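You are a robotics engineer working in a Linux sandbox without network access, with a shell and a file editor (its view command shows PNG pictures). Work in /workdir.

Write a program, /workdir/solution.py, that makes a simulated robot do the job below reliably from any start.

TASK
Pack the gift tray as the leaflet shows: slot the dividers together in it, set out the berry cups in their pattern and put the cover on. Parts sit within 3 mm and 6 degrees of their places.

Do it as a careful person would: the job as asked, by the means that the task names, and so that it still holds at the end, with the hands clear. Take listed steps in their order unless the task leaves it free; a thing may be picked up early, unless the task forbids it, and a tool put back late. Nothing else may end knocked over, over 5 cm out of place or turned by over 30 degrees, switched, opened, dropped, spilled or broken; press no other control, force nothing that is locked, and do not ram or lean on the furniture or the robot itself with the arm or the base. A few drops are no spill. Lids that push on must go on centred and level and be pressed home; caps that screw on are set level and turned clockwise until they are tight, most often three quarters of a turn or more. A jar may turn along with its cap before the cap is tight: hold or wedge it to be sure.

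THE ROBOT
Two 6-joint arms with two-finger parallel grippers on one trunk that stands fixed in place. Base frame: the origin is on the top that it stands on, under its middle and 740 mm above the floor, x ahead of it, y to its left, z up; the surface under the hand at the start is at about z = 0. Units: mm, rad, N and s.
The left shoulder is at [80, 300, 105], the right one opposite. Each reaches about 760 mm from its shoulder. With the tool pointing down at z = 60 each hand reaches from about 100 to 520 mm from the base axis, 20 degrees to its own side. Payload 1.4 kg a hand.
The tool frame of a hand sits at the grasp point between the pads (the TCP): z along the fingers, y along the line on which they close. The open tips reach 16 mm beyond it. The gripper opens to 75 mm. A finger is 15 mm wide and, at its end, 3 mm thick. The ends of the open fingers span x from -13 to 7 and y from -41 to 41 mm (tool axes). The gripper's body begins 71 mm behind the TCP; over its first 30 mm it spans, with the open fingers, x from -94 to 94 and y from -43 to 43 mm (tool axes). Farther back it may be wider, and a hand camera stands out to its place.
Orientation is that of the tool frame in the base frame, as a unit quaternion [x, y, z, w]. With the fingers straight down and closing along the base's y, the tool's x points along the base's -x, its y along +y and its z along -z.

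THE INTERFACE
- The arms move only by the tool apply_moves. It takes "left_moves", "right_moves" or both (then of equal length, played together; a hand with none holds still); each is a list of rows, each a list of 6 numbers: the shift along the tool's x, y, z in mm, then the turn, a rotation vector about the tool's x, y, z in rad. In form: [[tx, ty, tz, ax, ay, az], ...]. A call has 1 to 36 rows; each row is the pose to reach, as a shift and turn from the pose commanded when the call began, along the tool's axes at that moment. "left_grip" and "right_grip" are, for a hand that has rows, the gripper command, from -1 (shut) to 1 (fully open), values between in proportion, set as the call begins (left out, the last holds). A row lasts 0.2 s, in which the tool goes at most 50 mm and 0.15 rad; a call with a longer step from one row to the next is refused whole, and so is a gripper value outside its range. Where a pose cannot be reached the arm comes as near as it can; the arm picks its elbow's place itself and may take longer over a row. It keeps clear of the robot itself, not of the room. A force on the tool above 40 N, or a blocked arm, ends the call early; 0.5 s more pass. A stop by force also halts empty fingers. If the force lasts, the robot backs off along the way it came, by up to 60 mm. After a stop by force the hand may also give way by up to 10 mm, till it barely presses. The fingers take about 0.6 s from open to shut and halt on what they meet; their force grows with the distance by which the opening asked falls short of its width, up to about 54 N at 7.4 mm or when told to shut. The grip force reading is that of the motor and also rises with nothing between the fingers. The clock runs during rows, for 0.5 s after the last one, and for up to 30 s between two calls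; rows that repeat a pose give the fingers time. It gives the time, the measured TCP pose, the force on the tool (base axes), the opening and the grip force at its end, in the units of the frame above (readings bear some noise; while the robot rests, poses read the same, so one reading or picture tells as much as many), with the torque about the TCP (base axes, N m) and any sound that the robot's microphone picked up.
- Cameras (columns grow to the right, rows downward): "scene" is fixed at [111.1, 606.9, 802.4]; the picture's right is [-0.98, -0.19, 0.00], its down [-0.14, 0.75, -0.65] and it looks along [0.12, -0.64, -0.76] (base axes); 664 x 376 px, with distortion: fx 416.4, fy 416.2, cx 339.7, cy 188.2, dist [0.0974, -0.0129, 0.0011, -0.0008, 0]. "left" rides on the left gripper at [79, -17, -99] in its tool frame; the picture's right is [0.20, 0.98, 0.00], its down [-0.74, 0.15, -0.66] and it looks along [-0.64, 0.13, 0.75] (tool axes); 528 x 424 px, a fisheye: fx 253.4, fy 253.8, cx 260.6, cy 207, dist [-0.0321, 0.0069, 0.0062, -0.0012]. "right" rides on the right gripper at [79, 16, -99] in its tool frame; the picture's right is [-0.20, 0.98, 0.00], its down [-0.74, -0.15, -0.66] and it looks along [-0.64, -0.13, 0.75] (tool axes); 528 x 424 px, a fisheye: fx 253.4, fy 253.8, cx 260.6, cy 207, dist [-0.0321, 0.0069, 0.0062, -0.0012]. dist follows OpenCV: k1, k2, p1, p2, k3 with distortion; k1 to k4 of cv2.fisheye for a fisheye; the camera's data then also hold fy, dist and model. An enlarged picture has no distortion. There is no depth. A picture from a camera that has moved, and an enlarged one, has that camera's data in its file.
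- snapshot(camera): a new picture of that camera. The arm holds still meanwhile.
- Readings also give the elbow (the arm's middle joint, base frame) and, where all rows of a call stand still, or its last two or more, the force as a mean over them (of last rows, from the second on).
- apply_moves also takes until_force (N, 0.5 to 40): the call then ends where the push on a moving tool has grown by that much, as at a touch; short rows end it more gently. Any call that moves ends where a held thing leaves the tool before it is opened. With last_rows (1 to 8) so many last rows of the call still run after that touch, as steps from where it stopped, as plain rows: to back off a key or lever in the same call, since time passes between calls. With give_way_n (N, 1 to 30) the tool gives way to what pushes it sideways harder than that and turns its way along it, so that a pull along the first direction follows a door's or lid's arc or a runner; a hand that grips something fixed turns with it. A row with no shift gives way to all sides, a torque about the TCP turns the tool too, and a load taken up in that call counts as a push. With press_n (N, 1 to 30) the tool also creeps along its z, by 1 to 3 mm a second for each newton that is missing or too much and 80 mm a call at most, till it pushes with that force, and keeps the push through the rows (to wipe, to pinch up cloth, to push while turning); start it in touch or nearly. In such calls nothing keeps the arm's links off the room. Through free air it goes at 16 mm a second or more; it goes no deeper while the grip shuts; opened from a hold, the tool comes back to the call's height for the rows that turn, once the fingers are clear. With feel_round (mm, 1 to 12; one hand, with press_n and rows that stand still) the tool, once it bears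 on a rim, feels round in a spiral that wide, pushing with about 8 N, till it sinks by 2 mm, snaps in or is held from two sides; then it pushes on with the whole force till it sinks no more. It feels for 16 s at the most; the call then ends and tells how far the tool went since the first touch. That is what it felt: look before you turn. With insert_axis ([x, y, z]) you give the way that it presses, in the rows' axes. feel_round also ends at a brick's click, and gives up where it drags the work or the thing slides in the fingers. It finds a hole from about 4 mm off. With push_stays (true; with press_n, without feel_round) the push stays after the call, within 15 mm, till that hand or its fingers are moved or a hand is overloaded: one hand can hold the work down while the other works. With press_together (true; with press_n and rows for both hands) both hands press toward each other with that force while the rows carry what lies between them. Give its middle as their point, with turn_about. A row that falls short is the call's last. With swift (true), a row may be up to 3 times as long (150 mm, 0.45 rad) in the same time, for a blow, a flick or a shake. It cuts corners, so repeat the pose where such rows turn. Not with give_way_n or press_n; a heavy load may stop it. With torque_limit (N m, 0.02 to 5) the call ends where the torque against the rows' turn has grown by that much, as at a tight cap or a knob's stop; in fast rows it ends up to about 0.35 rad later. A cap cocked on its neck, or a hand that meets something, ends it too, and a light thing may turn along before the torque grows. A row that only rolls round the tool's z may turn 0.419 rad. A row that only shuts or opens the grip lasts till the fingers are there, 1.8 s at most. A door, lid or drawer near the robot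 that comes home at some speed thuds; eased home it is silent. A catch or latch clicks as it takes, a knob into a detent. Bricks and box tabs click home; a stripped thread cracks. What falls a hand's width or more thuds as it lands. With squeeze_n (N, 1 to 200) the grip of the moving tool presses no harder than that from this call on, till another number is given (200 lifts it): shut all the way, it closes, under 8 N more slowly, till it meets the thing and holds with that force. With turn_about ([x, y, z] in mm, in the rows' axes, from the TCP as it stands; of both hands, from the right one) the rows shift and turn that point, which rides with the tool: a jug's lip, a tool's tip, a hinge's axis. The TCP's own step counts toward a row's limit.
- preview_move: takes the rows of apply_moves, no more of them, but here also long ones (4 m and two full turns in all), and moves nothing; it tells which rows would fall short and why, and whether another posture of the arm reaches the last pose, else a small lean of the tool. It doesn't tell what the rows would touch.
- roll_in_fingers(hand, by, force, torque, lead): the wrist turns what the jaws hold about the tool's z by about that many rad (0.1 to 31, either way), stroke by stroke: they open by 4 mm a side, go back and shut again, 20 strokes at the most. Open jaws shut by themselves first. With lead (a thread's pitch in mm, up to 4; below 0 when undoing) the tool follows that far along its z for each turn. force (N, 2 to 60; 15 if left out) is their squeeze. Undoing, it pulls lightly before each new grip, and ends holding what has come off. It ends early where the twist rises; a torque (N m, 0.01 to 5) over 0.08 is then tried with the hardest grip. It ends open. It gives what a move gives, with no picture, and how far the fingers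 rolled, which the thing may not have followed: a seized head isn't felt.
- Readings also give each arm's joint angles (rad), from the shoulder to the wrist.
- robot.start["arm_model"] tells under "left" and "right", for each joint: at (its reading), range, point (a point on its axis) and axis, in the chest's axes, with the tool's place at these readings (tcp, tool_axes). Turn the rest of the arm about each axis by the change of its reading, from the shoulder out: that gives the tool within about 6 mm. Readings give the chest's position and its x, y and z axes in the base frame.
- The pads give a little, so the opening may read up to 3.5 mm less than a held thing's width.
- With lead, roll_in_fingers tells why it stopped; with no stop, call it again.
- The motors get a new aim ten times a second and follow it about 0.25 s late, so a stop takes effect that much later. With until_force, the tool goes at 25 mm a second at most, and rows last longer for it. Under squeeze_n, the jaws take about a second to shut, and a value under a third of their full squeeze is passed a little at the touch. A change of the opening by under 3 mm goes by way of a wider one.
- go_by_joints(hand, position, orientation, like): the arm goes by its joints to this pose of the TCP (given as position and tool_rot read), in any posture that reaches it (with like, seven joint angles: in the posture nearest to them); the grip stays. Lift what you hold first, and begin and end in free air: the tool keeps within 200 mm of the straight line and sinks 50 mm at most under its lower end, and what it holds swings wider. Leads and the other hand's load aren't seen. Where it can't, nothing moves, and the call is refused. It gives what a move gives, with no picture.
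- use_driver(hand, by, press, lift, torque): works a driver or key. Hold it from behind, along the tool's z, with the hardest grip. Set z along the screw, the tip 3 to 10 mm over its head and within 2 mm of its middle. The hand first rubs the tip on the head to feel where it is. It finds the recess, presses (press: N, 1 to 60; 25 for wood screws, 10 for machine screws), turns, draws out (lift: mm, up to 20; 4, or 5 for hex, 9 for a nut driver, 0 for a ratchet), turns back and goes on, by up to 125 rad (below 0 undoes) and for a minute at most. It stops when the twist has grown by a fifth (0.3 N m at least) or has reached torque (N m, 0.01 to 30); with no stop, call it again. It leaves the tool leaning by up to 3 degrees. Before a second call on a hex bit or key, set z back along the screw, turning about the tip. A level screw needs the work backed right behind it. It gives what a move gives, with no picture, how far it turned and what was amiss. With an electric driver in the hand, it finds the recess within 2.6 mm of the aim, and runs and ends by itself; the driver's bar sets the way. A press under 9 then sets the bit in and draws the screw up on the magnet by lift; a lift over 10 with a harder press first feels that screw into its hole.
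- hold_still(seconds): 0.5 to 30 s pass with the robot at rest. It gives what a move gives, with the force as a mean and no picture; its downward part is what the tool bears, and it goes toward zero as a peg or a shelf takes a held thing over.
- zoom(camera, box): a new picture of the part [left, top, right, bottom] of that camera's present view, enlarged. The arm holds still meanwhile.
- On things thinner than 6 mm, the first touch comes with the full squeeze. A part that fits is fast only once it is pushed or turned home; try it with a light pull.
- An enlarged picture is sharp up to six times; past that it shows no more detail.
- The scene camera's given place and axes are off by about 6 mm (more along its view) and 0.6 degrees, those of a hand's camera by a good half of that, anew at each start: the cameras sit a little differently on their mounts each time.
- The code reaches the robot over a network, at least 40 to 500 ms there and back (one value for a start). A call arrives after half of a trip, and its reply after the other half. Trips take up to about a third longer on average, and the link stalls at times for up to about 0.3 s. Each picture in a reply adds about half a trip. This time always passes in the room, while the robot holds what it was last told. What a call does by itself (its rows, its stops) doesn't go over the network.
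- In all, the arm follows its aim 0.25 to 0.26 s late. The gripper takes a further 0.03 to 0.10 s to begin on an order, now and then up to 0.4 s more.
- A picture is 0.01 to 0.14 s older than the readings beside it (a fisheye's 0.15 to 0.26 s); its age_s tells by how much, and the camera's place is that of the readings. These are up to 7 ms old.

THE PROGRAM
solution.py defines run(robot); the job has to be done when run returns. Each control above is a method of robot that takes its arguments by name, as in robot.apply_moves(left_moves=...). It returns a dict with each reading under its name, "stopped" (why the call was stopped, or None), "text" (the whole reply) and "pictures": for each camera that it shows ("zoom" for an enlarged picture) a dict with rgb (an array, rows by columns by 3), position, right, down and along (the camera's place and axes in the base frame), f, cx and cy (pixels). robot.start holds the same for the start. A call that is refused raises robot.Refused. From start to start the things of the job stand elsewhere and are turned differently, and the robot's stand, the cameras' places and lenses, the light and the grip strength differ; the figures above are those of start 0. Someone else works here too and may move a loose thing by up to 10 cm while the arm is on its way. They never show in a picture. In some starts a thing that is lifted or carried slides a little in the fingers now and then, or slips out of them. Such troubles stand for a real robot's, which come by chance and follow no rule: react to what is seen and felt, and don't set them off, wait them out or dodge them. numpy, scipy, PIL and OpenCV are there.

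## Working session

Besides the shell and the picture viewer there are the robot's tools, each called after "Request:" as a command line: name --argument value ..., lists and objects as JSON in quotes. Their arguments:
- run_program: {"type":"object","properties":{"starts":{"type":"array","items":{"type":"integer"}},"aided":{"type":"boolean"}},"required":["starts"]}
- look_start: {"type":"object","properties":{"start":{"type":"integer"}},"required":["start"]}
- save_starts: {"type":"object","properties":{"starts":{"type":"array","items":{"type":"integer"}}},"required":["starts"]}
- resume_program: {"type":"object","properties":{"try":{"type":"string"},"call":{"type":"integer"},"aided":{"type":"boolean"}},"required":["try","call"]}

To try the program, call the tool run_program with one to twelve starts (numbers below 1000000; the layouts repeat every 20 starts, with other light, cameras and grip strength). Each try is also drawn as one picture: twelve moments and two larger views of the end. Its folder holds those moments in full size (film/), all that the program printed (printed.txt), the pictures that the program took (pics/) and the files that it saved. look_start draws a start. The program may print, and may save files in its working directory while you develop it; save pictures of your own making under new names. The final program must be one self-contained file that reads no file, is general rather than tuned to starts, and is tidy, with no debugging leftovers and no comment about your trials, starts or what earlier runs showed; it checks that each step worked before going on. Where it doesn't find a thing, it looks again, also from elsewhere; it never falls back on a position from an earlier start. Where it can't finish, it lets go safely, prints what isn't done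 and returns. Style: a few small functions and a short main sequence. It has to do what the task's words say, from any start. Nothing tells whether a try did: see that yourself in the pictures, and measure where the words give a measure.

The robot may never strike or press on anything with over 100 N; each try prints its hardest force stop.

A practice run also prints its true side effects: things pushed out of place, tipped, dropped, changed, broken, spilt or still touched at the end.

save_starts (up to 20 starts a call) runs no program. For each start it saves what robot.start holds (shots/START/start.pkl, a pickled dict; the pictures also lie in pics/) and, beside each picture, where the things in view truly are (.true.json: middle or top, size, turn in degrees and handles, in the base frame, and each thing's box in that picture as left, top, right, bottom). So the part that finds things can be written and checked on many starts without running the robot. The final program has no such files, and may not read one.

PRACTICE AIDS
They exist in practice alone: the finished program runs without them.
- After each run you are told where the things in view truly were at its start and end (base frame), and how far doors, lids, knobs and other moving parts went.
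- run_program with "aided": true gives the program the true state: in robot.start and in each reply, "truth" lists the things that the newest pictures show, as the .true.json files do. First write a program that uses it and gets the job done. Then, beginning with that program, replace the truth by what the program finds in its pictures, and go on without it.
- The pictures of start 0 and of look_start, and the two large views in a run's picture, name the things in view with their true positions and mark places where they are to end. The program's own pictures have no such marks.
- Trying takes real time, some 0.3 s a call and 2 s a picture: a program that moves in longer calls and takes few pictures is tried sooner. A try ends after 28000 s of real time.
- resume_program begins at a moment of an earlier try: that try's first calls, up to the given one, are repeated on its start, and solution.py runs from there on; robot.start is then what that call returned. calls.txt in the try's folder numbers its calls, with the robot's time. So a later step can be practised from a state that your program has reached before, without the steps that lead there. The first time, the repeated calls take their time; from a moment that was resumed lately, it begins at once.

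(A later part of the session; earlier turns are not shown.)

```bash
cd /workdir; cat src/e_bench.py
```

```text
# ---------------------------------------------------------------- keeping clear

def hand_balls(width, camera):
    """Balls (x, y, z, radius) that fill the gripper, in the tool's frame."""
    finger = [(4, 14.5, 1.5), (-3, 14.5, 1.5), (4, 0, 2.3), (-7, 0, 2.3), (-17, 0, 2.3), (4, -14, 3.3), (-10, -14, 3.3),
              (-23, -14, 3.3), (2, -33, 7), (-16, -33, 7), (-34, -33, 7), (0, -52, 10), (-28, -52, 10), (-54, -54, 10), (-87, -68, 10)]
    return np.array([(x, s * (width / 2 + r), z, r) for x, z, r in finger for s in (-1, 1)]
                    + [(x, y, -86, 16) for x in (-5, -40, -75) for y in (-48, -16, 16, 48)]
                    + [(-44, 0, -130, 32), (-44, 0, -180, 32), (45, 0, -110, 15), (*camera + (4, 0, -7), 23)])


def depth_to(blocks, points):
    """How far each point is from the nearest of these blocks."""
    least = np.full(points.shape[:-1], np.inf)
    for frame, half, rounding in blocks:
        beyond = abs((points - frame[:3, 3]) @ frame[:3, :3]) - half
        least = np.minimum(least, norm(np.maximum(beyond, 0), axis=-1) + np.minimum(beyond.max(-1), 0) - rounding)
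    return least


LEAFLET = pose((228, 10, 0)) @ about("y", 27)
FURNITURE = [block((-2000, -2000, -100), (2000, 2000, 0)), block(*BOARD), block((0, -225, 0), (4, 225, 300), 0, LEAFLET),
             block((-900, -900, 0), (900, -640, 900)), block((430, -900, 0), (900, 900, 900))]
LAYER = block((-400, -700, 0), (400, 700, 100))


class Bench:
    """The arms and the parts, and moves that keep clear of them."""

    def __init__(self, robot, stand, parts):
        self.arms = [Arm(robot, side, stand) for side in SIDES]
        self.arms[0].partner, self.arms[1].partner = self.arms[::-1]
        self.tray, self.parts = Tray(), parts

    def robot_blocks(self, arm):
        """The robot's mast and its arms' feet."""
        stand = pose6(arm.errors[STAND]) @ arm.stand
        return [block((-15, -15, 0), (15, 15, 45), 35, stand), block((0, 0, 0), (0, 0, 900), 30, stand @ pose((0, 0, 85)) @ about("y", -20)),
                *(block((60, y, low), (60, y, 105), radius, stand) for y in (-300, 300) for low, radius in ((0, 40), (105, 60))),
                *(block((25, y - 100, 0), (95, y + 100, 5), 0, stand) for y in (-300, 300))]

    def obstacles(self, arm, without):
        return [*FURNITURE, *self.robot_blocks(arm), block((-80, -45, -200), (90, 45, 0), 25, arm.partner.tool),
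                *(b for part in [self.tray, *self.parts] if part is not without for b in part.blocks())]

    def clearance(self, arm, postures, blocks, width=None):
        """For each posture, the least distance between these blocks and the wrist, the hand and its load."""
        tool, _, pivots = arm.truly(postures)
        balls = hand_balls(width or arm.width, arm.lens[:3, 3])
        if arm.load and not width:
            balls = np.vstack([balls, arm.load.balls(arm.load.in_hand)])
        points = np.concatenate([moved(tool, balls[:, :3]), pivots[:, 2:5]], 1)
        return (depth_to(blocks, points) - np.r_[balls[:, 3], 60, 55, 55]).min(1)

    def travel(self, arm, goal):
        """Goes to a posture, straight or up and over, whichever keeps clearer and above the loose things."""
        ends = np.array([arm.joints, goal])
        tools, ways = arm.truly(ends)[0], [ends]
        for height in (100, 125, 150, 180, 220):
            lifted = tools.copy()
            lifted[:, 2, 3] = np.maximum(tools[:, 2, 3], height)
            ways.append(np.insert(ends, 1, arm.solve(lifted, ends)[0], 0))

        def cost(way):
            rows = np.array(arm.paced(way, 12, 0.1))
            return (np.maximum(22 - self.clearance(arm, rows, self.obstacles(arm, arm.load)), 0) ** 3
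                    + 20 * np.clip(5 - self.clearance(arm, rows, [LAYER]), 0, 40) + 60).sum()
        return arm.follow(np.repeat(min(ways, key=cost)[1:], 2, 0)[:-1])

    def use(self, arm):
        """Swings the other arm out of the way."""
        other = arm.partner
        aside = np.array([(yaw, *FOLDED) for yaw in (-0.9, -0.6, -0.3, 0)])
        if abs(aside - other.joints).max(1).min() > 0.1:
            self.travel(other, aside[np.minimum(self.clearance(other, aside, FURNITURE), 70).argmax()])

    def view(self, arm, target, heading=0.0):
        """Takes a picture of a place from the clearest posture near at hand."""
        goals = pose((*target[:2], 30)) @ pairs(turns("z", range(0, 360, 15)), DOWN @ turns("y", range(-45, 31, 15))) @ pose((-10, 0, -135))
        postures, short = arm.solve(goals)
        cost = (short + np.maximum(25 - self.clearance(arm, postures, self.obstacles(arm, arm.load) + [LAYER]), 0) * 5 + 8 * abs(postures - arm.joints).max(1)
                + 60 * goals[:, 2, 2] + 20 * goals[:, :2, 0] @ (np.cos(heading), np.sin(heading)))
        self.use(arm)
        self.travel(arm, postures[cost.argmin()])
        return self.look(arm)

    def look(self, arm):
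        """Takes a picture, and notes whether the tray is where it was."""
        picture, place = arm.look(self.tray)
        self.move_tray(place)
        if picture.shares[1] > 0.25 or self.tray.covers(arm.tool):
            self.tray.lost = picture.shares[1] <= 0.25
        return picture

    def move_tray(self, place):
        """Corrects the tray's place. What lies in it goes along."""
        for part in filter(self.tray.holds, self.parts):
            part.place = place @ inv(self.tray.place) @ part.place
        self.tray.place = place

    def in_view(self, picture, part):
        """Whether a good deal of the part would show in the picture."""
        points = part.balls(part.place)[:, :3]
        sight = np.linspace(points, picture.camera[:3, 3], 20)
        others = [b for other in self.parts if other is not part for b in other.blocks()]
        return ((picture.labels_on(points) > 0) & (depth_to(others, sight).min(0) > 0)).mean() > 0.5

    def nearest_arm(self, place):
        return min(self.arms, key=lambda arm: norm(arm.shoulder()[:2] - place[:2]))
```

```bash
cd /workdir; cat src/f_steps.py
```

```text
# ---------------------------------------------------------------- looking for the parts

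def look_over(bench, arm_spots, heading):
    """Pictures of these places, each by the given arm."""
    return [bench.view(arm, spot, heading + 1.3 * k) for k, (arm, spot) in enumerate(arm_spots)]


def survey(bench, heading):
    """Pictures of the whole table. Each arm begins with the tray, which corrects it."""
    spots = np.array([(x, y) for y in (360, 180, 0, -180, -360) for x in (-110, 160)])
    return look_over(bench, [(arm, spot) for arm in bench.arms
                             for spot in [(0, 0)] + [s for s in spots if bench.nearest_arm(s) is arm]], heading)


def find_cups(bench, pictures, cups):
    """Gives lost cups of one colour the best places in the pictures that nothing else explains."""
    taken = FURNITURE[2:] + bench.robot_blocks(bench.arms[0]) + [b for part in bench.parts if not part.lost for b in part.blocks()]
    spots = [spot for spot in cup_spots(pictures, cups[0].shapes[0].colour) if depth_to(taken, spot) > 10]
    found = sorted((measure_cup(pictures, cups[0], cup_poses(*spot[:2])) for spot in spots[:len(cups) + 3]), key=lambda result: -result[0])
    for cup, (by_colour, by_stem, place) in zip(cups, found):
        if by_colour + 0.15 * by_stem > 0.58:
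            cup.place, cup.lost = place, False


def find_flat(pictures, part):
    """Finds the tray or the cover."""
    place = part.spot(pictures)
    if place is not None:
        part.place = place
        nearest = sorted(pictures, key=lambda p: norm(p.pixels(moved(inv(p.camera), part.balls(place)[:, :3]).mean(0)) - p.centre * (1, 0.6)))
        part.lost = not any(part.measure(picture) for picture in nearest[:3])


def find_lost(bench, pictures):
    if bench.tray.lost:
        found = Tray()
        found.DRIFT = spread((4, 4, 0.01), (0.003, 0.003, 3))
        find_flat(pictures, found)
        bench.move_tray(found.place)
    for part in bench.parts:
        if part.lost and isinstance(part, Cover):
            find_flat(pictures, part)
        elif part.lost and isinstance(part, Strip):
            part.lost = not any(part.measure(picture) for picture in pictures)
    for colour in (PINK, WHITE, DARK):
        cups = [part for part in bench.parts if part.lost and isinstance(part, Cup) and part.shapes[0].colour == colour]
        if cups:
            find_cups(bench, pictures, cups)


def search(bench):
    """Looks for whatever is lost near where it was, and then all over the table."""
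    for attempt in range(5):
        lost = [part for part in [bench.tray, *bench.parts] if part.lost]
        if not lost:
            return
        if attempt < 2 and lost[0].place is not None:
            spot = lost[0].place[:3, 3]
            find_lost(bench, look_over(bench, [(bench.nearest_arm(spot), spot)] * 2, 2.6 * attempt))
        elif attempt < 4:
            find_lost(bench, survey(bench, 2.0 * attempt))
    raise Failed(f"the {lost[0].name} was not found")


def check_around(bench, arm, part):
    """Measures a part and its neighbours in a new picture, and fails if one of them has been moved."""
    picture, before = bench.look(arm), part.place
    part.lost = not part.measure(picture)
    for other in bench.parts:
        near = depth_to(other.blocks(), before[:3, 3]) < 170 and not bench.tray.holds(other)
        if other is not part and near and not isinstance(other, Strip) and bench.in_view(picture, other):
            other.lost = not other.measure(picture, 0.6)
    if any(other.lost for other in bench.parts) or norm(gap(part.place, before) * np.repeat([1, 40], 3)) > 12:
        raise Failed("something has been moved")


# ---------------------------------------------------------------- planning

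class Goals:
    """Poses, in the tray's frame, where a part may be set down, and what speaks against each."""

    def __init__(self, poses, costs=0.0, most=1000):
        costs = costs + np.zeros(len(poses))
        best = np.argsort(costs, kind="stable")[:min(most, np.isfinite(costs).sum())]
        self.poses, self.costs = poses[best], costs[best]


def from_above(bench, tools):
    """Which tool poses point down enough. Over the tray the hand stays nearly upright, so that its camera sees the work."""
    return tools[..., 2, 2] < np.where(bench.tray.covers(tools), -0.92, -0.55)


def reach_costs(bench, arm, part, tools, width):
    """What speaks against each tool pose, coming from above; infinite where it is out of reach or would touch."""
    costs, down = np.full(len(tools), np.inf), np.flatnonzero(from_above(bench, tools))
    if len(down):
        low, short = arm.solve(tools[down])
        down, low = down[short < 0.5], low[short < 0.5]
    if len(down):
        high, short = arm.solve(raised(tools[down], part.HOVER), low)
        postures = np.array([low, high])
        room = bench.clearance(arm, postures.reshape(-1, 6), bench.obstacles(arm, part), width).reshape(2, -1).min(0)
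        spare = np.minimum(postures - arm.limits[0], arm.limits[1] - postures).min((0, 2))
        costs[down] = np.where((room > 0.5) & (short < 0.5), 30 / np.clip(room, 0.5, 20) + 25 * (1 + tools[down, 2, 2]) + 0.3 / (spare + 0.05), np.inf)
    return costs


def move_costs(bench, arm, part, starts, goals):
    """For each start pose and grasp: what speaks against gripping the part so and bringing it to the best of the goals."""
    picks, puts = starts[:, None] @ part.GRASPS, bench.tray.place @ goals.poses[:, None] @ part.GRASPS
    costs, usable = np.full(picks.shape[:2], np.inf), from_above(bench, puts).any(0)
    costs[:, usable] = reach_costs(bench, arm, part, picks[:, usable].reshape(-1, 4, 4), part.WIDTHS[0]).reshape(len(starts), -1)
    for k in np.flatnonzero(np.isfinite(costs.min(0))):
        costs[:, k] += (reach_costs(bench, arm, part, puts[:, k], part.WIDTHS[3]) + goals.costs).min()
    slant = np.maximum(0.5 - picks[..., 2, :3] @ unit(arm.lens[:3, 3]), 0)
    return costs + part.grasp_costs() + 20 * slant


class Move:
    """The best way to bring a part to one of some goals: the arm, the part's turn and the grasp."""

    def __init__(self, bench, part, goals):
        costs = np.array([move_costs(bench, arm, part, part.place @ part.TURNS, goals) for arm in bench.arms])
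        arm, turn, grasp = np.unravel_index(costs.argmin(), costs.shape)
        self.part, self.goals, self.cost = part, goals, costs.min()
        self.arm, self.turn, self.grasp = bench.arms[arm], part.TURNS[turn], part.GRASPS[grasp]


def onward_costs(bench, part, poses, goals):
    """What speaks against a further move from each of these poses, given in groups that look alike, to the goals."""
    costs = [move_costs(bench, arm, part, bench.tray.place @ poses.reshape(-1, 4, 4), goals) for arm in bench.arms]
    return 15 + np.reshape(costs, (2, len(poses), -1)).min((0, 2))


def resting_places(bench, part, near):
    """Where a part can wait: a divider's holder, or free and level spots near a place."""
    if isinstance(part, Strip):
        return Goals(inv(bench.tray.place) @ part.holder[None])
    others = bench.obstacles(bench.arms[0], part)[2:] + list(map(block, LANDMARKS.low[1:], LANDMARKS.high[1:]))
    spots, balls = plane(range(-165, 300, 45), range(-540, 541, 45), 0).reshape(-1, 3), part.balls(np.eye(4))
    spots[:, 2] = ground(spots[:, 0], spots[:, 1])
    points = spots[:, None] + balls[:, :3]
    room = (depth_to(others, points) - balls[:, 3]).min(1)
    level = np.all([ground(points[..., 0] + x, points[..., 1] + y) == spots[:, 2:] for x, y in COMPASS[6::12] * (balls[0, 3] * 2 + 5)], (0, 2))
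    reach = np.min([abs(norm(spots - arm.shoulder(), axis=1) - 300) for arm in bench.arms], 0)
    costs = 300 / np.clip(room, 1, 60) + (reach + norm(spots - near, axis=1)) / 50
    return Goals(inv(bench.tray.place) @ pose(spots), np.where(level & (room > 12), costs, np.inf), 14)


def varied(goals, changes, costs=0.0):
    """Each goal with each of these changes."""
    return Goals(pairs(goals.poses, changes), (goals.costs[:, None] + costs + np.zeros(len(changes))).ravel())


def choices(bench, part, goal):
    """Moves that get a part toward its goal, simplest first."""
    yield Move(bench, part, goal)
    if not isinstance(part, Strip):
        spots, yaws = resting_places(bench, part, (part.place + bench.tray.place)[:3, 3] / 2), part.TURNS[::len(part.TURNS) // 12 or 1]
        onward = onward_costs(bench, part, spots.poses[:, None] @ yaws, goal)
        if lean(part.place) < 45:
            yield Move(bench, part, varied(Goals(spots.poses, spots.costs + onward), yaws))
        else:
            yield from righting(bench, part, varied(Goals(spots.poses, spots.costs + np.minimum(onward, 60)), yaws))
    for other in bench.parts:
        if other is not part and not other.packed and not isinstance(other, Strip) and depth_to(other.blocks(), part.place[:3, 3]) < 100:
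            yield set_aside(bench, other, other.place[:3, 3] + 200 * unit((other.place - part.place)[:3, 3]))


def righting(bench, cup, spots):
    """Moves for a cup on its side: stand it up, if need be leaning a little, as it rights itself; or lay it where that is easier."""
    tilts = np.array([0, -10, 10, -20, 20])
    upright = varied(spots, [raised(about("y", tilt), 16 * abs(np.sin(np.radians(tilt)))) for tilt in tilts], tilts ** 2 / 40)
    yield Move(bench, cup, upright)
    lying = spots.poses[:, None] @ on_side(100) @ turns("z", (0, 180))
    yield Move(bench, cup, varied(Goals(lying[:, 0], onward_costs(bench, cup, lying, upright)), turns("z", (0, 180))))


def set_aside(bench, part, near):
    """A move that only gets a part out of the way."""
    spots = varied(resting_places(bench, part, near), part.TURNS[::len(part.TURNS) // 12 or 1], 150)
    return Move(bench, part, spots if lean(part.place) < 45 else varied(spots, on_side(100) @ turns("z", (0, 180))))


def next_move(bench, part, goal):
    """The move to make next; stray cups in the tray come first."""
    for other in bench.parts:
        if isinstance(other, Cup) and other is not part and not other.packed and bench.tray.holds(other):
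            return set_aside(bench, other, other.place[:3, 3])
    moves = []
    for move in choices(bench, part, Goals(goal @ part.TURNS)):
        moves.append(move)
        if min(move.cost for move in moves) < 45 * len(moves):
            break
    return min(moves, key=lambda move: move.cost)


# ---------------------------------------------------------------- picking and placing

def watch(bench, arm):
    """Checks by the opening that the part is still in the hand, and by a picture how it sits there."""
    part = arm.load
    if not part.WIDTHS[1] < arm.width < part.WIDTHS[2]:
        part.lost, part.in_hand, arm.load = True, None, None
        arm.grip(part.WIDTHS[3])
        raise Failed(f"the {part.name} is not in the hand")
    part.measure_in_hand(bench.look(arm), arm.tool)


def pick(bench, move):
    """Comes down on a part while looking at it, grips it and lifts it."""
    arm, part, grasp = move.arm, move.part, move.grasp
    part.place = part.place @ move.turn
    bench.use(arm)
    arm.grip(part.WIDTHS[0])
    above = raised(part.place @ grasp, max(125 - (part.place @ grasp)[2, 3], 45))
    bench.travel(arm, arm.solve(above[None])[0][0])
    for height, within in ((32, 4), (17, 1.5)):
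        check_around(bench, arm, part)
        if bench.clearance(arm, arm.solve((part.place @ grasp)[None])[0], bench.obstacles(arm, part)) < -1:
            raise Failed(f"something is in the way of the {part.name}")
        arm.settle(raised(part.place @ grasp, height), within)
    if not arm.settle(part.place @ grasp, 1.2, part.LEVER):
        arm.glide(raised(arm.tool, 50))
        raise Failed(f"the hand does not get to the {part.name}")
    arm.grip(0, part.SQUEEZE)
    arm.load, part.in_hand = part, inv(grasp)
    part.in_hand[[0, 2], 3] = (inv(arm.tool) @ part.place)[[0, 2], 3]
    arm.glide(raised(arm.tool, part.HOVER))
    watch(bench, arm)


def align(bench, arm, goal, within):
    """Brings the held part to a pose in the tray's frame, by eye. Tells whether it is near."""
    part = arm.load
    for _ in range(4):
        arm.settle(bench.tray.place @ goal @ inv(part.in_hand), 0.75 * within, part.LEVER)
        watch(bench, arm)
        miss = arm.off_by(bench.tray.place @ goal @ inv(part.in_hand), part.LEVER)
        if miss < within or bench.tray.lost:
            break
    return miss < 3 * within and not bench.tray.lost


def lower(bench, arm, goal):
    """Lowers the held part to a pose in the tray's frame. Tells whether it has got there."""
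    part = arm.load
    if not all(align(bench, arm, raised(goal, height), within) for height, within in part.STAGES):
        return False
    seat, in_hand = raised(bench.tray.place @ goal @ inv(part.in_hand), -1), part.in_hand
    arm.glide(seat, 5)
    if arm.tool[2, 3] > seat[2, 3] + 2.5:
        arm.glide(raised(arm.tool, -4))
    watch(bench, arm)
    part.in_hand = in_hand
    return part.miss(bench.tray.place @ goal) < 2.5


def let_go(arm):
    part = arm.load
    arm.grip(part.WIDTHS[3])
    arm.load = part.in_hand = None
    arm.glide(raised(arm.tool, part.HOVER))


def put(bench, arm, goals):
    """Sets the held part down at the handiest goal, lets go and looks where it has come to rest."""
    part = arm.load
    for _ in range(4):
        costs = reach_costs(bench, arm, part, bench.tray.place @ goals.poses @ inv(part.in_hand), part.WIDTHS[3]) + goals.costs
        if np.isinf(costs).all():
            raise Failed(f"the {part.name} can't be set down as it is held")
        goal = goals.poses[costs.argmin()]
        bench.travel(arm, arm.solve(raised(bench.tray.place @ goal @ inv(part.in_hand), part.HOVER)[None])[0][0])
        if lower(bench, arm, goal):
            break
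        arm.glide(raised(arm.tool, max(goal[2, 3] + part.HOVER - part.place[2, 3], 5)))
        watch(bench, arm)
        search(bench)
    else:
        raise Failed(f"the {part.name} does not go home")
    let_go(arm)
    part.place = bench.tray.place @ goal
    if 5 < lean(goal) < 45:
        part.place = cup_poses(*part.place[:2, 3])[0]
    part.lost = not part.measure(bench.look(arm))


def free_hands(bench):
    """Sets down whatever a hand still holds, at a resting place or else right below."""
    for arm in bench.arms:
        try:
            if arm.load:
                put(bench, arm, set_aside(bench, arm.load, arm.tool[:3, 3]).goals)
        except Failed:
            if arm.load:
                arm.load.lost = True
                arm.glide(raised(arm.tool, FLOOR_Z - arm.load.balls(arm.load.place)[:, 2].min()), 5)
                let_go(arm)


def handiest(bench, name, goal):
    """The part of this name that is at the goal already, or else the loose one that is easiest to bring there."""
    parts = [part for part in bench.parts if part.name == name]
    there = [part for part in parts if norm((bench.tray.place @ goal - part.place)[:3, 3]) < 20]
    return there[0] if there else min((part for part in parts if not part.packed), key=lambda part: Move(bench, part, Goals(goal @ part.TURNS)).cost)


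def fit_in(bench, name, goal):
    """Brings a part of this name to a place in the tray."""
    for _ in range(10):
        search(bench)
        part = handiest(bench, name, goal)
        part.packed = part.miss(bench.tray.place @ goal) < 1
        if part.packed:
            return
        move = next_move(bench, part, goal)
        if np.isinf(move.cost):
            raise Failed(f"no hand can reach the {move.part.name}")
        try:
            pick(bench, move)
            put(bench, move.arm, move.goals)
        except Failed:
            free_hands(bench)
    raise Failed(f"the {name} is not in its place")


def inspect(bench, jobs):
    """Looks at the tray from two sides. Tells whether each of these parts is at its place."""
    names, spot = [name for name, _ in jobs], bench.tray.place[:3, 3]
    pictures = look_over(bench, [(bench.nearest_arm(spot), spot)] * 2, 0.1)
    for part in bench.parts:
        if part.packed and part.name in names:
            part.lost = not any([part.measure(picture) for picture in pictures])
            part.packed = not part.lost and min(part.miss(bench.tray.place @ goal) for name, goal in jobs if name == part.name) < 1.2
    return sum(part.packed for part in bench.parts if part.name in names) == len(jobs)


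def pack(bench, jobs):
    """Does one step of the leaflet, till all of it is seen to be right."""
    for _ in range(3):
        for name, goal in jobs:
            fit_in(bench, name, goal)
        if inspect(bench, jobs):
            return
    raise Failed(f"a {jobs[-1][0]} does not stay in its place")


# ---------------------------------------------------------------- the job

def places(name, cells, yaw=0):
    """Goals in the tray's frame, from positions counted in cells."""
    return [(name, pose((x * PITCH, y * PITCH, FLOOR_Z)) @ about("z", yaw)) for x, y in cells]


LEAFLET_STEPS = {
    "gold dividers": places("gold divider", [(0.5, 0), (-0.5, 0)], 90),
    "white dividers": places("white divider", [(0, 0.5), (0, -0.5)]),
    "berry cups": (places("dark cup", [(0, 0)]) + places("white cup", [(0, 1), (1, 0), (-1, 0), (0, -1)])
                   + places("pink cup", [(1, 1), (-1, 1), (1, -1), (-1, -1)])),
    "cover": places("cover", [(0, 0)])}


def find_board(robot):
    """The board's pose in the base frame. If the first pictures don't show it, the hands turn to look from elsewhere."""
    pictures, arms = list(robot.start["pictures"].values()), [Arm(robot, side, np.eye(4)) for side in SIDES]
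    for turn in (0.3, 0.6, -0.3, None):
        board = find_tray([Picture(data, np.array([0, 0, 100.0])) for data in pictures])
        if board is not None:
            return board
        if turn is not None:
            for arm, other, sign in zip(arms, arms[::-1], (1, -1)):
                arm.partner = other
                arm.follow([np.array([sign * turn, *FOLDED])])
            pictures = [robot.snapshot(camera=camera)["pictures"][camera] for camera in ("scene", *SIDES)]
    raise Failed("the tray was not found")


def set_up(robot):
    """Finds the board, corrects the arms and finds the parts."""
    strips = [Strip("gold divider", GOLD, at) for at in HOLDERS[:2]] + [Strip("white divider", WHITE, at) for at in HOLDERS[2:]]
    cups = [Cup("dark cup", DARK)] + [Cup(name, colour) for name, colour in [("white cup", WHITE), ("pink cup", PINK)] * 4]
    bench = Bench(robot, inv(find_board(robot)), [*strips, Cover(), *cups])
    find_lost(bench, survey(bench, 0.0))
    return bench


def run(robot):
    bench, to_do = None, dict(LEAFLET_STEPS)
    try:
        bench = set_up(robot)
        for step, jobs in LEAFLET_STEPS.items():
            pack(bench, jobs)
            del to_do[step]
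    except (Failed, robot.Refused) as trouble:
        print(f"Not done: {', '.join(to_do)} ({trouble}).")
    if bench:
        free_hands(bench)
        for arm in bench.arms:
            bench.use(arm)
```

```bash
cd /workdir; cat dev/foot.py dev/mk.py dev/ed.py dev/lg.sh dev/calls.py dev/view.py dev/vw.py dev/t25.py dev/t29.py dev/tr.py; ls runs
```

```text
# ================= development logging
import pickle as _pickle, time as _time, traceback as _tb
np.set_printoptions(linewidth=200, precision=2, suppress=True)
LOG = []; _lines = open('log.txt', 'w'); _state = dict(n=0, t=0, t0=_time.time())
def say(*a):
    print('[%3d %5.0f %4.0f]' % (_state['n'], _state['t'], _time.time() - _state['t0']), *a, file=_lines, flush=True)
def v6(T): return vector6(T) * [1, 1, 1, 57.296, 57.296, 57.296]
class Spy:
    def __init__(s, r): s._r = r; s.start = r.start; s.Refused = r.Refused; s.truth = None
    def __getattr__(s, name):
        def call(**kw):
            _state['n'] += 1
            t0 = _time.time(); r = getattr(s._r, name)(**kw); _state['in ' + name] = _state.get('in ' + name, 0) + _time.time() - t0
            _state['t'] = r.get('time_s', _state['t'])
            if r.get('truth'): s.truth = r['truth']
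            LOG.append(dict(kind='call', n=_state['n'], name=name, kw=kw, r={k: v for k, v in r.items() if k not in ('pictures', 'text')}))
            odd = [l for l in r['text'].split('\n') if 'reach' in l or 'sound' in l or 'heard' in l]
            if r['stopped'] or odd: say('!!', name, r['stopped'], odd)
            return r
        return call
_look = Arm.look
def _logged_look(s, *a, **k):
    before = s.tool; pre = dict(errors=s.errors.copy(), cov=s.cov.astype(np.float32))
    p, place = _look(s, *a, **k); p.n = _state['n']; _state['width'] = s.width
    LOG.append(dict(kind='look', n=p.n, side=s.side, camera=p.camera, tool=s.tool, lens=s.lens, width=s.width, joints=s.joints, slack=s.slack, share=max(p.shares),
                    stand=s.stand, cast=s.cast.copy(), truth=s.robot.truth, tray=place, **pre))
    say('  look', s.side[0], 'shares %.2f %.2f' % tuple(p.shares), 'jump', gap(s.tool, before) * [1, 1, 1, 57.3, 57.3, 57.3], 'at', s.tool[:3, 3].round(), 'tray', v6(place)[[0, 1, 5]], _true(a[0])[:28] if p.shares[1] else '')
    return p, place
Arm.look = _logged_look
def _wrap(owner, name, after=None, before=None):
    f = getattr(owner, name) if owner else globals()[name]
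    def g(*a, **k):
        if before: before(*a, **k)
        try: r = f(*a, **k)
        except Failed as e:
            if not hasattr(e, 'said'): e.said = 1; say('FAILED', e)
            raise
        if after: after(r, *a, **k)
        return r
    setattr(owner, name, g) if owner else globals().__setitem__(name, g)
def _fp(r, picture, shape, guess, frame, cov, reaches):
    _state['share'] = r[1][-1]
_wrap(None, 'fit_pose', _fp)
_wrap(None, 'measure_cup', lambda r, *a: _state.update(score=r[0]))
def _true(part):
    t = _state['spy'].truth
    if not t: return ''
    m = moved(part.place, [(0, 0, {Tray: 28.5, Strip: 14, Cup: 25, Cover: 44}[type(part)])])[0] + _state.get('o', 0)
    t = [x for x in t if {Tray: 'gift tray', Strip: 'strip', Cup: 'cup', Cover: 'cover'}[type(part)] in x['name'] and 'board' not in x['name']]
    if not t: return ''
    x = min(t, key=lambda x: norm(x['centre'] - m)); return 'est-true %s tilt %s yaw %s' % (m - x['centre'], x['tilt'], x['yaw'])
def _rec(kind, s, picture, ok):
    LOG.append(dict(kind=kind, n=getattr(picture, 'n', 0), name=s.name, place=s.place, in_hand=s.in_hand, ok=ok))
def _m(r, s, picture, *a):
    _rec('measure', s, picture, r)
    if not isinstance(s, Tray) or not r or norm(s.place[:3, 3] - _state.get('tr', 0)) > 0.7: _state.update(tr=s.place[:3, 3]) if isinstance(s, Tray) else 0; say('  measure', s.name, r, 'share %.2f' % _state['share'], ('score %.2f' % _state['score']) if isinstance(s, Cup) else '', v6(s.place), _true(s))
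_wrap(Part, 'measure', _m)
def _h(r, s, picture, tool):
    s.place = tool @ s.in_hand; _rec('hand', s, picture, r)
    say('  inhand', r, 'share %.2f' % _state['share'], 'w %.1f' % _state['width'], v6(DOWN @ s.in_hand), 'place', v6(s.place), _true(s))
_wrap(Part, 'measure_in_hand', _h)
_wrap(None, 'pick', before=lambda b, m: say('PICK', m.part.name, v6(m.part.place).round(), len(m.goals.poses), 'goals cost %.0f' % m.cost, m.arm.side, 'tilt %.0f' % (180 - lean(m.part.place @ m.turn @ m.grasp))))
_wrap(None, 'put', before=lambda b, a, g: say('PUT', a.load.name, len(g.poses), a.side, 'tilt %.0f' % (180 - lean(a.tool))))
_wrap(None, 'fit_in', after=lambda r, b, n, g: say('DONE', n, g[:2, 3], '%.2f' % min(p.miss(b.tray.place @ g) for p in b.parts if p.name == n)))
_wrap(None, 'inspect', after=lambda r, b, j: say('INSPECT', r))
_wrap(None, 'lower', after=lambda r, b, a, g: r or say('NOT HOME %.1f' % a.load.miss(b.tray.place @ g)))
_wrap(None, 'find_lost', after=lambda r, b, p: say('found', [(q.name[:6], q.place[:2, 3].round().astype(int).tolist(), round(lean(q.place))) if not q.lost else q.name + ' LOST' for q in b.parts[4:]] if any(q.lost for q in b.parts) or _state['n'] < 50 else 'all'))
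_run = globals().get('run')
def run(robot):
    try:
        _state['spy'] = Spy(robot)
        for t in robot.start.get('truth', []):
            if 'strip' in t['name'] and t['centre'][0] > 300 and 'o' not in _state: _state['o'] = np.array([290. if t['centre'][0] in (430, 475) else 240., t['centre'][1], 0])
        globals().get('trial', _run)(_state['spy'])
    except Exception:
        say(_tb.format_exc()); print(_tb.format_exc()[-600:])
    say('END cpu %.0f' % _time.process_time(), {k: round(v) for k, v in _state.items() if k.startswith('in ')})
    _pickle.dump(dict(log=LOG, start={k: v for k, v in robot.start.items() if k != 'pictures'}), open('log.pkl', 'wb'))
import glob,sys
src=''.join(open(f).read() for f in sorted(glob.glob('/workdir/src/*.py')))
open('/workdir/main.py','w').write(src)
if len(sys.argv)>1:
    foot='' if sys.argv[1]=='final' else open('/workdir/dev/foot.py').read()+''.join(open('/workdir/dev/'+a).read() for a in sys.argv[1:] if a!='dev')
    open('/workdir/solution.py','w').write(src+foot)
def sub(f,a,b,n=1):
    f='/workdir/'+(f if '/' in f else 'src/'+f);s=open(f).read(); assert s.count(a)>=1,(f,a); open(f,'w').write(s.replace(a,b) if n==0 else s.replace(a,b,n))
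def between(f,a,b,new):
    f='/workdir/'+(f if '/' in f else 'src/'+f);s=open(f).read(); i=s.index(a); j=s.index(b,i) if b else len(s); open(f,'w').write(s[:i]+new+s[j:])
#!/bin/bash
# usage: lg.sh run [grep pattern] [from] [to]
cut -c1-5,17-215 /workdir/runs/$1/log.txt | sed 's/  */ /g; s/\[ /[/g; s/ \]/]/g; s/-0\. /0 /g; s/\. / /g; s/\.\]/]/g; s/est-true/e-t/; s/shares/sh/; s/share/sh/' | grep -E "${2:-.}" | awk -F'[][ ]' -v a=${3:-0} -v b=${4:-99999} '{n=$2+0} n>=a && n<=b'
# python calls.py run from to
import sys,pickle,numpy as np
np.set_printoptions(precision=1,suppress=True,linewidth=200)
L=pickle.load(open('/workdir/runs/'+sys.argv[1]+'/log.pkl','rb'))['log']
for e in L:
    if e['kind']=='call' and int(sys.argv[2])<=e['n']<=int(sys.argv[3]) and e['name']!='snapshot':
        s='left' if 'left_moves' in e['kw'] or e['kw'].get('hand')=='left' else 'right';r=e['r'];m=e['kw'].get(s+'_moves',[[0]*6])
        print(e['n'],s[0],len(m),'rows last',np.array(m[-1][:3]),'pos',r[s+'_position'],'F',r[s+'_force'],'w',r[s+'_width'],r[s+'_gripper_force'],r['stopped'] or '',r.get('sound',''))
import sys,pickle,glob,json,os
sys.path.insert(0,'/workdir')
from main import *
from PIL import Image
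np.set_printoptions(linewidth=200,precision=2,suppress=True)
PAL={TEAL:(0,150,150),PURPLE:(130,0,220),WOOD:(200,160,60),WHITE:(255,255,255),PINK:(255,150,200),DARK:(120,50,0),LEAF:(0,220,0),RED:(255,0,0),RIBBON:(255,0,130),BLACK:(0,0,0),OTHER:(100,100,255)}
def lab(p):
    o=np.zeros(p.labels.shape+(3,),np.uint8)
    for k,c in PAL.items(): o[p.labels==k]=c
    o[p.hidden>0]=o[p.hidden>0]//3+40;return o
def tile(ims,cols,out='/workdir/m.png'):
    w=max(i.shape[1] for i in ims);h=max(i.shape[0] for i in ims)
    W=Image.new('RGB',(w*cols,h*((len(ims)+cols-1)//cols)))
    for k,i in enumerate(ims): W.paste(Image.fromarray(np.clip(i,0,255).astype(np.uint8)),((k%cols)*w,(k//cols)*h))
    W.save(out)
def over(im,p,shape,seen,z=1,off=(0,0),reach=2):
    P,n,i,o=shape.outline(p,seen)
    if not len(P): return im
    uv=p.pixels(moved(seen,P));d=p.edges(uv,n,i,o,reach,shape.by_light)
    for u,e in zip(uv,d): cv2.circle(im,tuple(np.round((u-off+.5)*z-.5).astype(int)),0 if z<2 else 1,(255,0,0) if np.isnan(e) else (0,255,0) if abs(e)<1.2 else (255,255,0),-1)
    return im
def big(p,z=1): return np.ascontiguousarray(cv2.resize(np.clip(p.rgb,0,255).astype(np.uint8),None,fx=z,fy=z,interpolation=cv2.INTER_CUBIC))
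def rawpic(f):
    p=json.load(open(f[:-4]+'.json'));p['rgb']=np.array(Image.open(f).convert('RGB'));return p
def looks(run,ns=None):
    run=run if '/' in run else '/workdir/runs/'+run
    out=[]
    L=pickle.load(open(run+'/log.pkl','rb'))['log'];F=sorted((f for f in glob.glob(run+'/pics/*.png') if '/000_' not in f),key=lambda f:int(os.path.basename(f).split('_')[0]))
    N=[e['n'] for e in L if e['kind']=='call' and e['name'] in ('snapshot','zoom')];F=dict(zip(N,F[len(F)-len(N):]))
    for e in L:
        if e['kind']=='look' and (ns is None or e['n'] in ns):
            p=Picture(rawpic(F[e['n']]),e['cast'].copy());hide_gripper(p,e['lens'],e['width'])
            p.camera=e['camera'];p.e=e;p.n=e['n'];p.share=e['share'];out.append(p)
    return out
def mosaic(P,z=0,xr=(500,-400),yr=(900,-800),res=2):
    x,y=np.meshgrid(np.arange(xr[0],xr[1],-res),np.arange(yr[0],yr[1],-res),indexing='ij');X=np.stack([x,y,x*0+z],-1);S=0;W=1e-12
    for p in P:
        uv=p.pixels(moved(inv(p.camera),X.reshape(-1,3))).reshape(*x.shape,2).astype(np.float32)
        w=(p.labels_at(uv)>0)*(200/norm(X-p.camera[:3,3],axis=-1))**10
        S=S+cv2.remap(p.rgb,uv,None,cv2.INTER_LINEAR)*w[...,None];W=W+w[...,None]
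    o=np.ascontiguousarray(np.clip(S/W*1.3,0,255).astype(np.uint8))
    for v in range(-800,901,100):
        c=int((yr[0]-v)/res);cv2.line(o,(c,0),(c,8),(255,0,0));cv2.putText(o,str(v),(c-14,20),0,.35,(255,0,0))
        c=int((xr[0]-v)/res);cv2.line(o,(0,c),(8,c),(255,0,0));cv2.putText(o,str(v),(10,c+4),0,.35,(255,0,0))
    return o
def truth(s):
    T={}
    for f in glob.glob(f'/workdir/shots/{s%20}/pics/*.true.json'):
        for t in json.load(open(f))['things']: T[tuple(t['centre'])]=t
    o=np.array(max(c for c in T if 'strip' in T[c]['name']))*(1,1,0)-(185,0,0)
    return o,[dict(t,at=np.array(c)-o) for c,t in T.items()]
def crop(p,X,half=45,n=200,shapes=(),labels=False,gain=1.3):
    c=moved(inv(p.camera),[X])[0];uv=p.pixels(c);r=half/norm(c)*p.focal[0];z=n/(2*r)
    M=np.array([[1/z,0,uv[0]-r],[0,1/z,uv[1]-r]]);w=lambda i,f:cv2.warpAffine(i,M,(n,n),flags=f|cv2.WARP_INVERSE_MAP)
    im=w(np.clip(p.rgb*gain,0,255).astype(np.uint8),cv2.INTER_CUBIC)
    for sh,T in shapes: over(im,p,sh,inv(p.camera)@T,z,uv-r+.5-.5/z)
    return [im,w(lab(p),cv2.INTER_NEAREST)] if labels else [im]
# python vw.py run n1 n2 ... : crops around the measured/held part with overlay + labels
from view import *
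def part_of(e):
    n=e['name']
    s=Cup(n,dict(d=DARK,w=WHITE,p=PINK)[n[0]]) if 'cup' in n else Strip(n,GOLD if 'gold' in n else WHITE,(0,0)) if 'div' in n else Cover()
    s.place=e['place'];s.shape=s.shapes[0];return s
if __name__=='__main__':
    run=sys.argv[1];ns=[int(a) for a in sys.argv[2:]]
    L=pickle.load(open('/workdir/runs/'+run+'/log.pkl','rb'))['log'];P={p.n:p for p in looks(run,ns)};ims=[]
    for n in ns:
        e=next(e for e in L if e['kind'] in('hand','measure') and e['n']==n and e['name']!='tray');s=part_of(e)
        c=isinstance(s,Cup)
        a=crop(P[n],moved(s.place,[(0,0,25 if c else 20)])[0],50 if c else 110,260,[(s.shape,s.place)],True)
        cv2.putText(a[0],str(n),(3,14),0,.5,(255,255,0));ims+=a
    tile(ims,4 if len(ns)<5 else 6)
# offline planner: whole job with teleporting pick/put
from view import *
import time, main
class R: pass
def bench(s,seed=0):
    d=pickle.load(open(f'/workdir/shots/{s}/start.pkl','rb'));r=R();r.start=d;o,T=truth(s)
    S=[Strip("gold divider", GOLD, at) for at in HOLDERS[:2]] + [Strip("white divider", WHITE, at) for at in HOLDERS[2:]]
    C=[Cup("dark cup", DARK)] + [Cup(name, colour) for name, colour in [("white cup", WHITE), ("pink cup", PINK)] * 4]
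    t=[t for t in T if 'cover' in t['name']][0];cov=Cover();cov.place=pose((*t['at'][:2],12))@about('z',t['yaw']);cov.lost=False
    TC=[t for t in T if 'cup' in t['name']];np.random.RandomState(seed).shuffle(TC)
    for c,t in zip(C,TC):
        c.lost=False;c.place=cup_poses(*t['at'][:2])[0]
        x,y=t['at'][:2];yaw=-90 if y<-385 else 0 if x>215 else 180
        if t['tilt']>30: c.place=cup_poses(*t['at'][:2])[0]@about('z',yaw)@pose((0,0,20))@about('y',t['tilt'])@pose((0,0,-22))
    b=Bench(r,pose(-o),S+[cov]+C[:len(TC)])
    for a in b.arms:
        aside = np.array([(yaw, -0.3, 1.9, 1.35, np.pi / 2, 0) for yaw in (-0.9, -0.6, -0.3, 0)]);a.joints=aside[np.minimum(b.clearance(a, aside, FURNITURE), 70).argmax()]
    return b
out=[]
def pick(b,m):
    arm,part,grasp=m.arm,m.part,m.grasp;part.place=part.place@m.turn;arm.load=part;part.in_hand=inv(grasp)
    out.append('%s%s%.0f'%(part.name[0]+part.name.split()[-1][0],arm.side[0].upper(),(180-lean(part.place@grasp))*np.sign((part.place@grasp)[2,0]+1e-3)));arm.c=m.cost
def put(b,arm,goals):
    part=arm.load;costs = reach_costs(b, arm, part, b.tray.place @ goals.poses @ inv(part.in_hand), part.WIDTHS[3]) + goals.costs
    goal=goals.poses[costs.argmin()];tl=180-lean(goal@inv(part.in_hand));arm.c-=goals.costs[costs.argmin()]
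    part.place = b.tray.place @ goal
    if 5 < lean(goal) < 45: part.place = cup_poses(*part.place[:2, 3])[0]
    out[-1]+=('' if b.tray.covers(goal) else '>%.0f(%d,%d,lean %.0f)'%(tl,*goal[:2,3],lean(goal)))+('!%.0f'%arm.c if arm.c>25 else '');arm.load=part.in_hand=None
main.pick=pick;main.put=put
if __name__=='__main__':
  for s in map(int,sys.argv[1:]) if sys.argv[1:] else range(20):
    b=bench(s);out.clear();t0=time.time()
    for jobs in LEAFLET_STEPS.values():
        for name,goal in jobs:
            if all(p.packed for p in b.parts if p.name==name): continue
            try: fit_in(b,name,goal)
            except Failed as e: out.append('FAIL '+str(e))
    print('%2d'%s,len(out),*out,'%.0fs'%(time.time()-t0),flush=True)
# per cup placement: errors at contact and after release, in tool axes
from view import *
for run in sys.argv[1:]:
    L=pickle.load(open('/workdir/runs/'+run+'/log.pkl','rb'))['log'];last=None;look=None
    for i,e in enumerate(L):
        if e['kind']=='look': look=e
        if e['kind']=='hand' and 'cup' in e['name']: last=(e,look)
        elif e['kind']=='measure' and last and e['name']==last[0]['name']:
            h,lk=last;last=None
            if e['n']-h['n']>4 or abs(e['place'][:2,3]).max()>80: continue
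            goal=moved(look['tray'],[np.round(moved(inv(look['tray']),[e['place'][:3,3]])[0]/57)*57])[0][:2]
            R=np.array([unit(lk['tool'][:2,0]),unit(lk['tool'][:2,1])])
            o=np.array([290 if 'start8' not in run else 240,0,0.]);tl=''
            if lk['truth']:
                t=min((t for t in lk['truth'] if 'cup' in t['name']),key=lambda t:abs(t['centre'][2]-42)+norm(np.array(t['centre'][:2])-lk['truth'][-1]['centre'][:2])*0) ;tl=max(t['tilt'] for t in lk['truth'] if 'cup' in t['name'] and t['tilt']<60)
            print(run[4:],h['n'],e['name'][:2],'tilt %2.0f'%(180-lean(lk['tool'])),'depth %.0f'%(-h['in_hand'][2,3]),'contact-goal',(R@(h['place'][:2,3]-goal)).round(1),'z %.1f'%h['place'][2,3],'after-contact',(R@(e['place']-h['place'])[:2,3]).round(1),'final %.1f'%norm(e['place'][:2,3]-goal),'y in hand %.1f'%h['in_hand'][1,3],'true tilt',tl)
# changes in truth over a run:  python tr.py run [name filter]
import sys,pickle,numpy as np
D=pickle.load(open('/workdir/runs/'+sys.argv[1]+'/log.pkl','rb'));flt=sys.argv[2] if len(sys.argv)>2 else ''
seen={}
for e in D['log']:
    if e['kind']=='call':
        for t in e['r'].get('truth') or []:
            k=(t['name'],tuple(t['centre']),t['yaw'],t['tilt'])
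            if flt in t['name']: seen.setdefault(k,[]).append(e['n'])
for k,v in seen.items(): print(k,v[0],'..',v[-1])
002_start1
003_start2
004_start2
005_start2
006_start2
007_start12
007_start20
008_start12
009_start2
010_start8
011_start3
011_start8
012_start23
013_start1
014_start1
015_start1
016_start1
017_start1
018_start16
018_start20
018_start5
018_start9
```

```bash
cd /workdir/dev; ./lg.sh 018_start20 'PICK|PUT|inhand|DONE|FAILED|INSPECT|NOT HOME|!!|END' 0 150 | head -70; python calls.py 018_start20 40 75
```

```text
[28 PICK gold divider [-30 255 12 0 0 90] 2 goals cost 18 left tilt 15
[39 inhand None sh 0.89 w 1.5 [1.96 0 -30.63 -0.09 15.27 -0.03] place [-30.96 256.2 46.92 0.18 0.44 -90.25] e-t [0.08 1.1 0.92] tilt 0 yaw -90.0
[39 PUT gold divider 2 left tilt 15
[41 inhand None sh 0.98 w 1.5 [2.23 -0.01 -30.15 -0.15 15.03 -0.04] place [28.62 0.19 49.98 -0.04 0.18 -89.84] e-t [-0.35 1.17 0.98] tilt 0 yaw -90.0
[44 inhand None sh 0.78 w 1.7 [4.17 -0.04 -30.68 -0.12 10.66 0.4] place [29.11 -0.91 28.39 -3.3 -4.15 -89.29] e-t [-0.03 0.24 -0.66] tilt 8 yaw -90.0
[44 NOT HOME 5.2
[46 inhand None sh 0.80 w 1.7 [4.54 0.01 -30.79 -0.06 10.37 0.36] place [28.92 -0.26 48.11 -3.42 -3.8 -89.24] e-t [0.85 -0.14 1.06] tilt 8 yaw -90.0
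[108 FAILED the tray was not found
[108 PUT gold divider 2 left tilt 13
[111 inhand None sh 0.93 w 1.7 [4.25 -0.02 -30.1 -0.17 9.14 0.3] place [-29.49 254.59 45.26 -1.02 -1.34 -90] e-t [0.46 0.95 1.25] tilt 3 yaw -90.0
[111 NOT HOME 13.3
[113 inhand None sh 0.89 w 1.7 [4.5 -0.06 -29.89 -0.23 8.53 0.23] place [-30.09 253.91 50.14 -1.56 -1.69 -90.15] e-t [0.89 0.41 1.13] tilt 3 yaw -90.0
40 l 19 rows last [-245.3   63.5   54.9] pos [320.9, -8.3, 77.0] F [0.1, 0.5, -0.3] w 1.5 28.7  
42 l 9 rows last [ 8.1  1.1 35. ] pos [320.6, -7.3, 54.9] F [-0.8, 0.4, 5.8] w 1.7 26.2  
43 l 3 rows last [-0.9 -0.2 -7.7] pos [321.1, -6.9, 55.1] F [-1.1, 1.3, 2.6] w 1.7 26.2  
45 l 5 rows last [ -6.3  -0.  -26.6] pos [321.2, -5.8, 74.5] F [1.4, -0.6, -0.9] w 1.7 26.9  
47 l 30 rows last [ 421.1 -145.1 -194.3] pos [177.4, 448.2, 164.1] F [-0.4, -0.3, -2.8] w 1.7 26.2  
48 r 18 rows last [286.1 274.7 -12.9] pos [217.2, -57.3, 120.1] F [0.6, 0.8, 0.1] w 74.9 0.1  
50 r 9 rows last [-68.9 -10.7  15. ] pos [278.3, -50.1, 158.0] F [0.3, 0.0, 0.2] w 74.9 0.0  
52 r 18 rows last [-13.7  37.8   7.6] pos [263.0, -12.8, 154.1] F [-0.5, -0.7, -0.3] w 74.9 0.0  
54 r 7 rows last [ 2.9 22.4  4.6] pos [254.8, -34.0, 151.9] F [-1.6, 0.0, -0.1] w 74.9 0.2  
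56 r 36 rows last [-78.1 415.7 -13.3] pos [178.3, -449.4, 165.9] F [0.1, -1.0, 0.8] w 74.9 0.0  
57 l 36 rows last [ 221.2 -407.4    2.3] pos [363.8, 25.8, 126.8] F [-0.1, -1.0, 0.1] w 1.7 26.2  
58 l 1 rows last [-3.5  4.2 -4.6] pos [364.4, 24.8, 126.8] F [-0.1, 1.3, -0.8] w 1.7 25.7  
60 l 23 rows last [ -26.8 -366.8 -116.7] pos [168.0, 353.2, 156.0] F [0.8, -0.3, -0.7] w 1.7 26.2  
62 l 11 rows last [-191.8  163.2   63.4] pos [426.9, 338.6, 157.0] F [0.0, 0.2, 0.5] w 1.7 26.3  
64 l 15 rows last [ 258.  -181.9  -60.9] pos [159.6, 158.1, 161.5] F [0.7, 0.9, 0.0] w 1.7 26.1  
66 l 13 rows last [-266.4  -93.3   70.5] pos [446.3, 137.5, 155.8] F [-1.7, -0.4, -0.8] w 1.7 25.8  
68 l 17 rows last [-306.9  277.5    4.5] pos [179.4, 449.4, 166.5] F [1.1, 0.1, 0.0] w 1.7 25.9  
69 r 16 rows last [216.1 336.7 -30.8] pos [305.0, -70.2, 153.1] F [-0.1, 0.1, 0.6] w 74.9 0.0  
71 r 7 rows last [  56.6 -102.1   13.9] pos [194.0, -39.4, 162.4] F [1.0, 1.1, 1.3] w 74.9 0.1  
73 r 12 rows last [-164.   170.4   -7.9] pos [428.7, -36.0, 162.1] F [1.9, 1.7, 1.2] w 74.9 0.1  
75 r 14 rows last [267.5 -93.2 -79.3] pos [187.4, -199.0, 159.7] F [-0.7, 0.5, -0.1] w 74.9 0.0  
```

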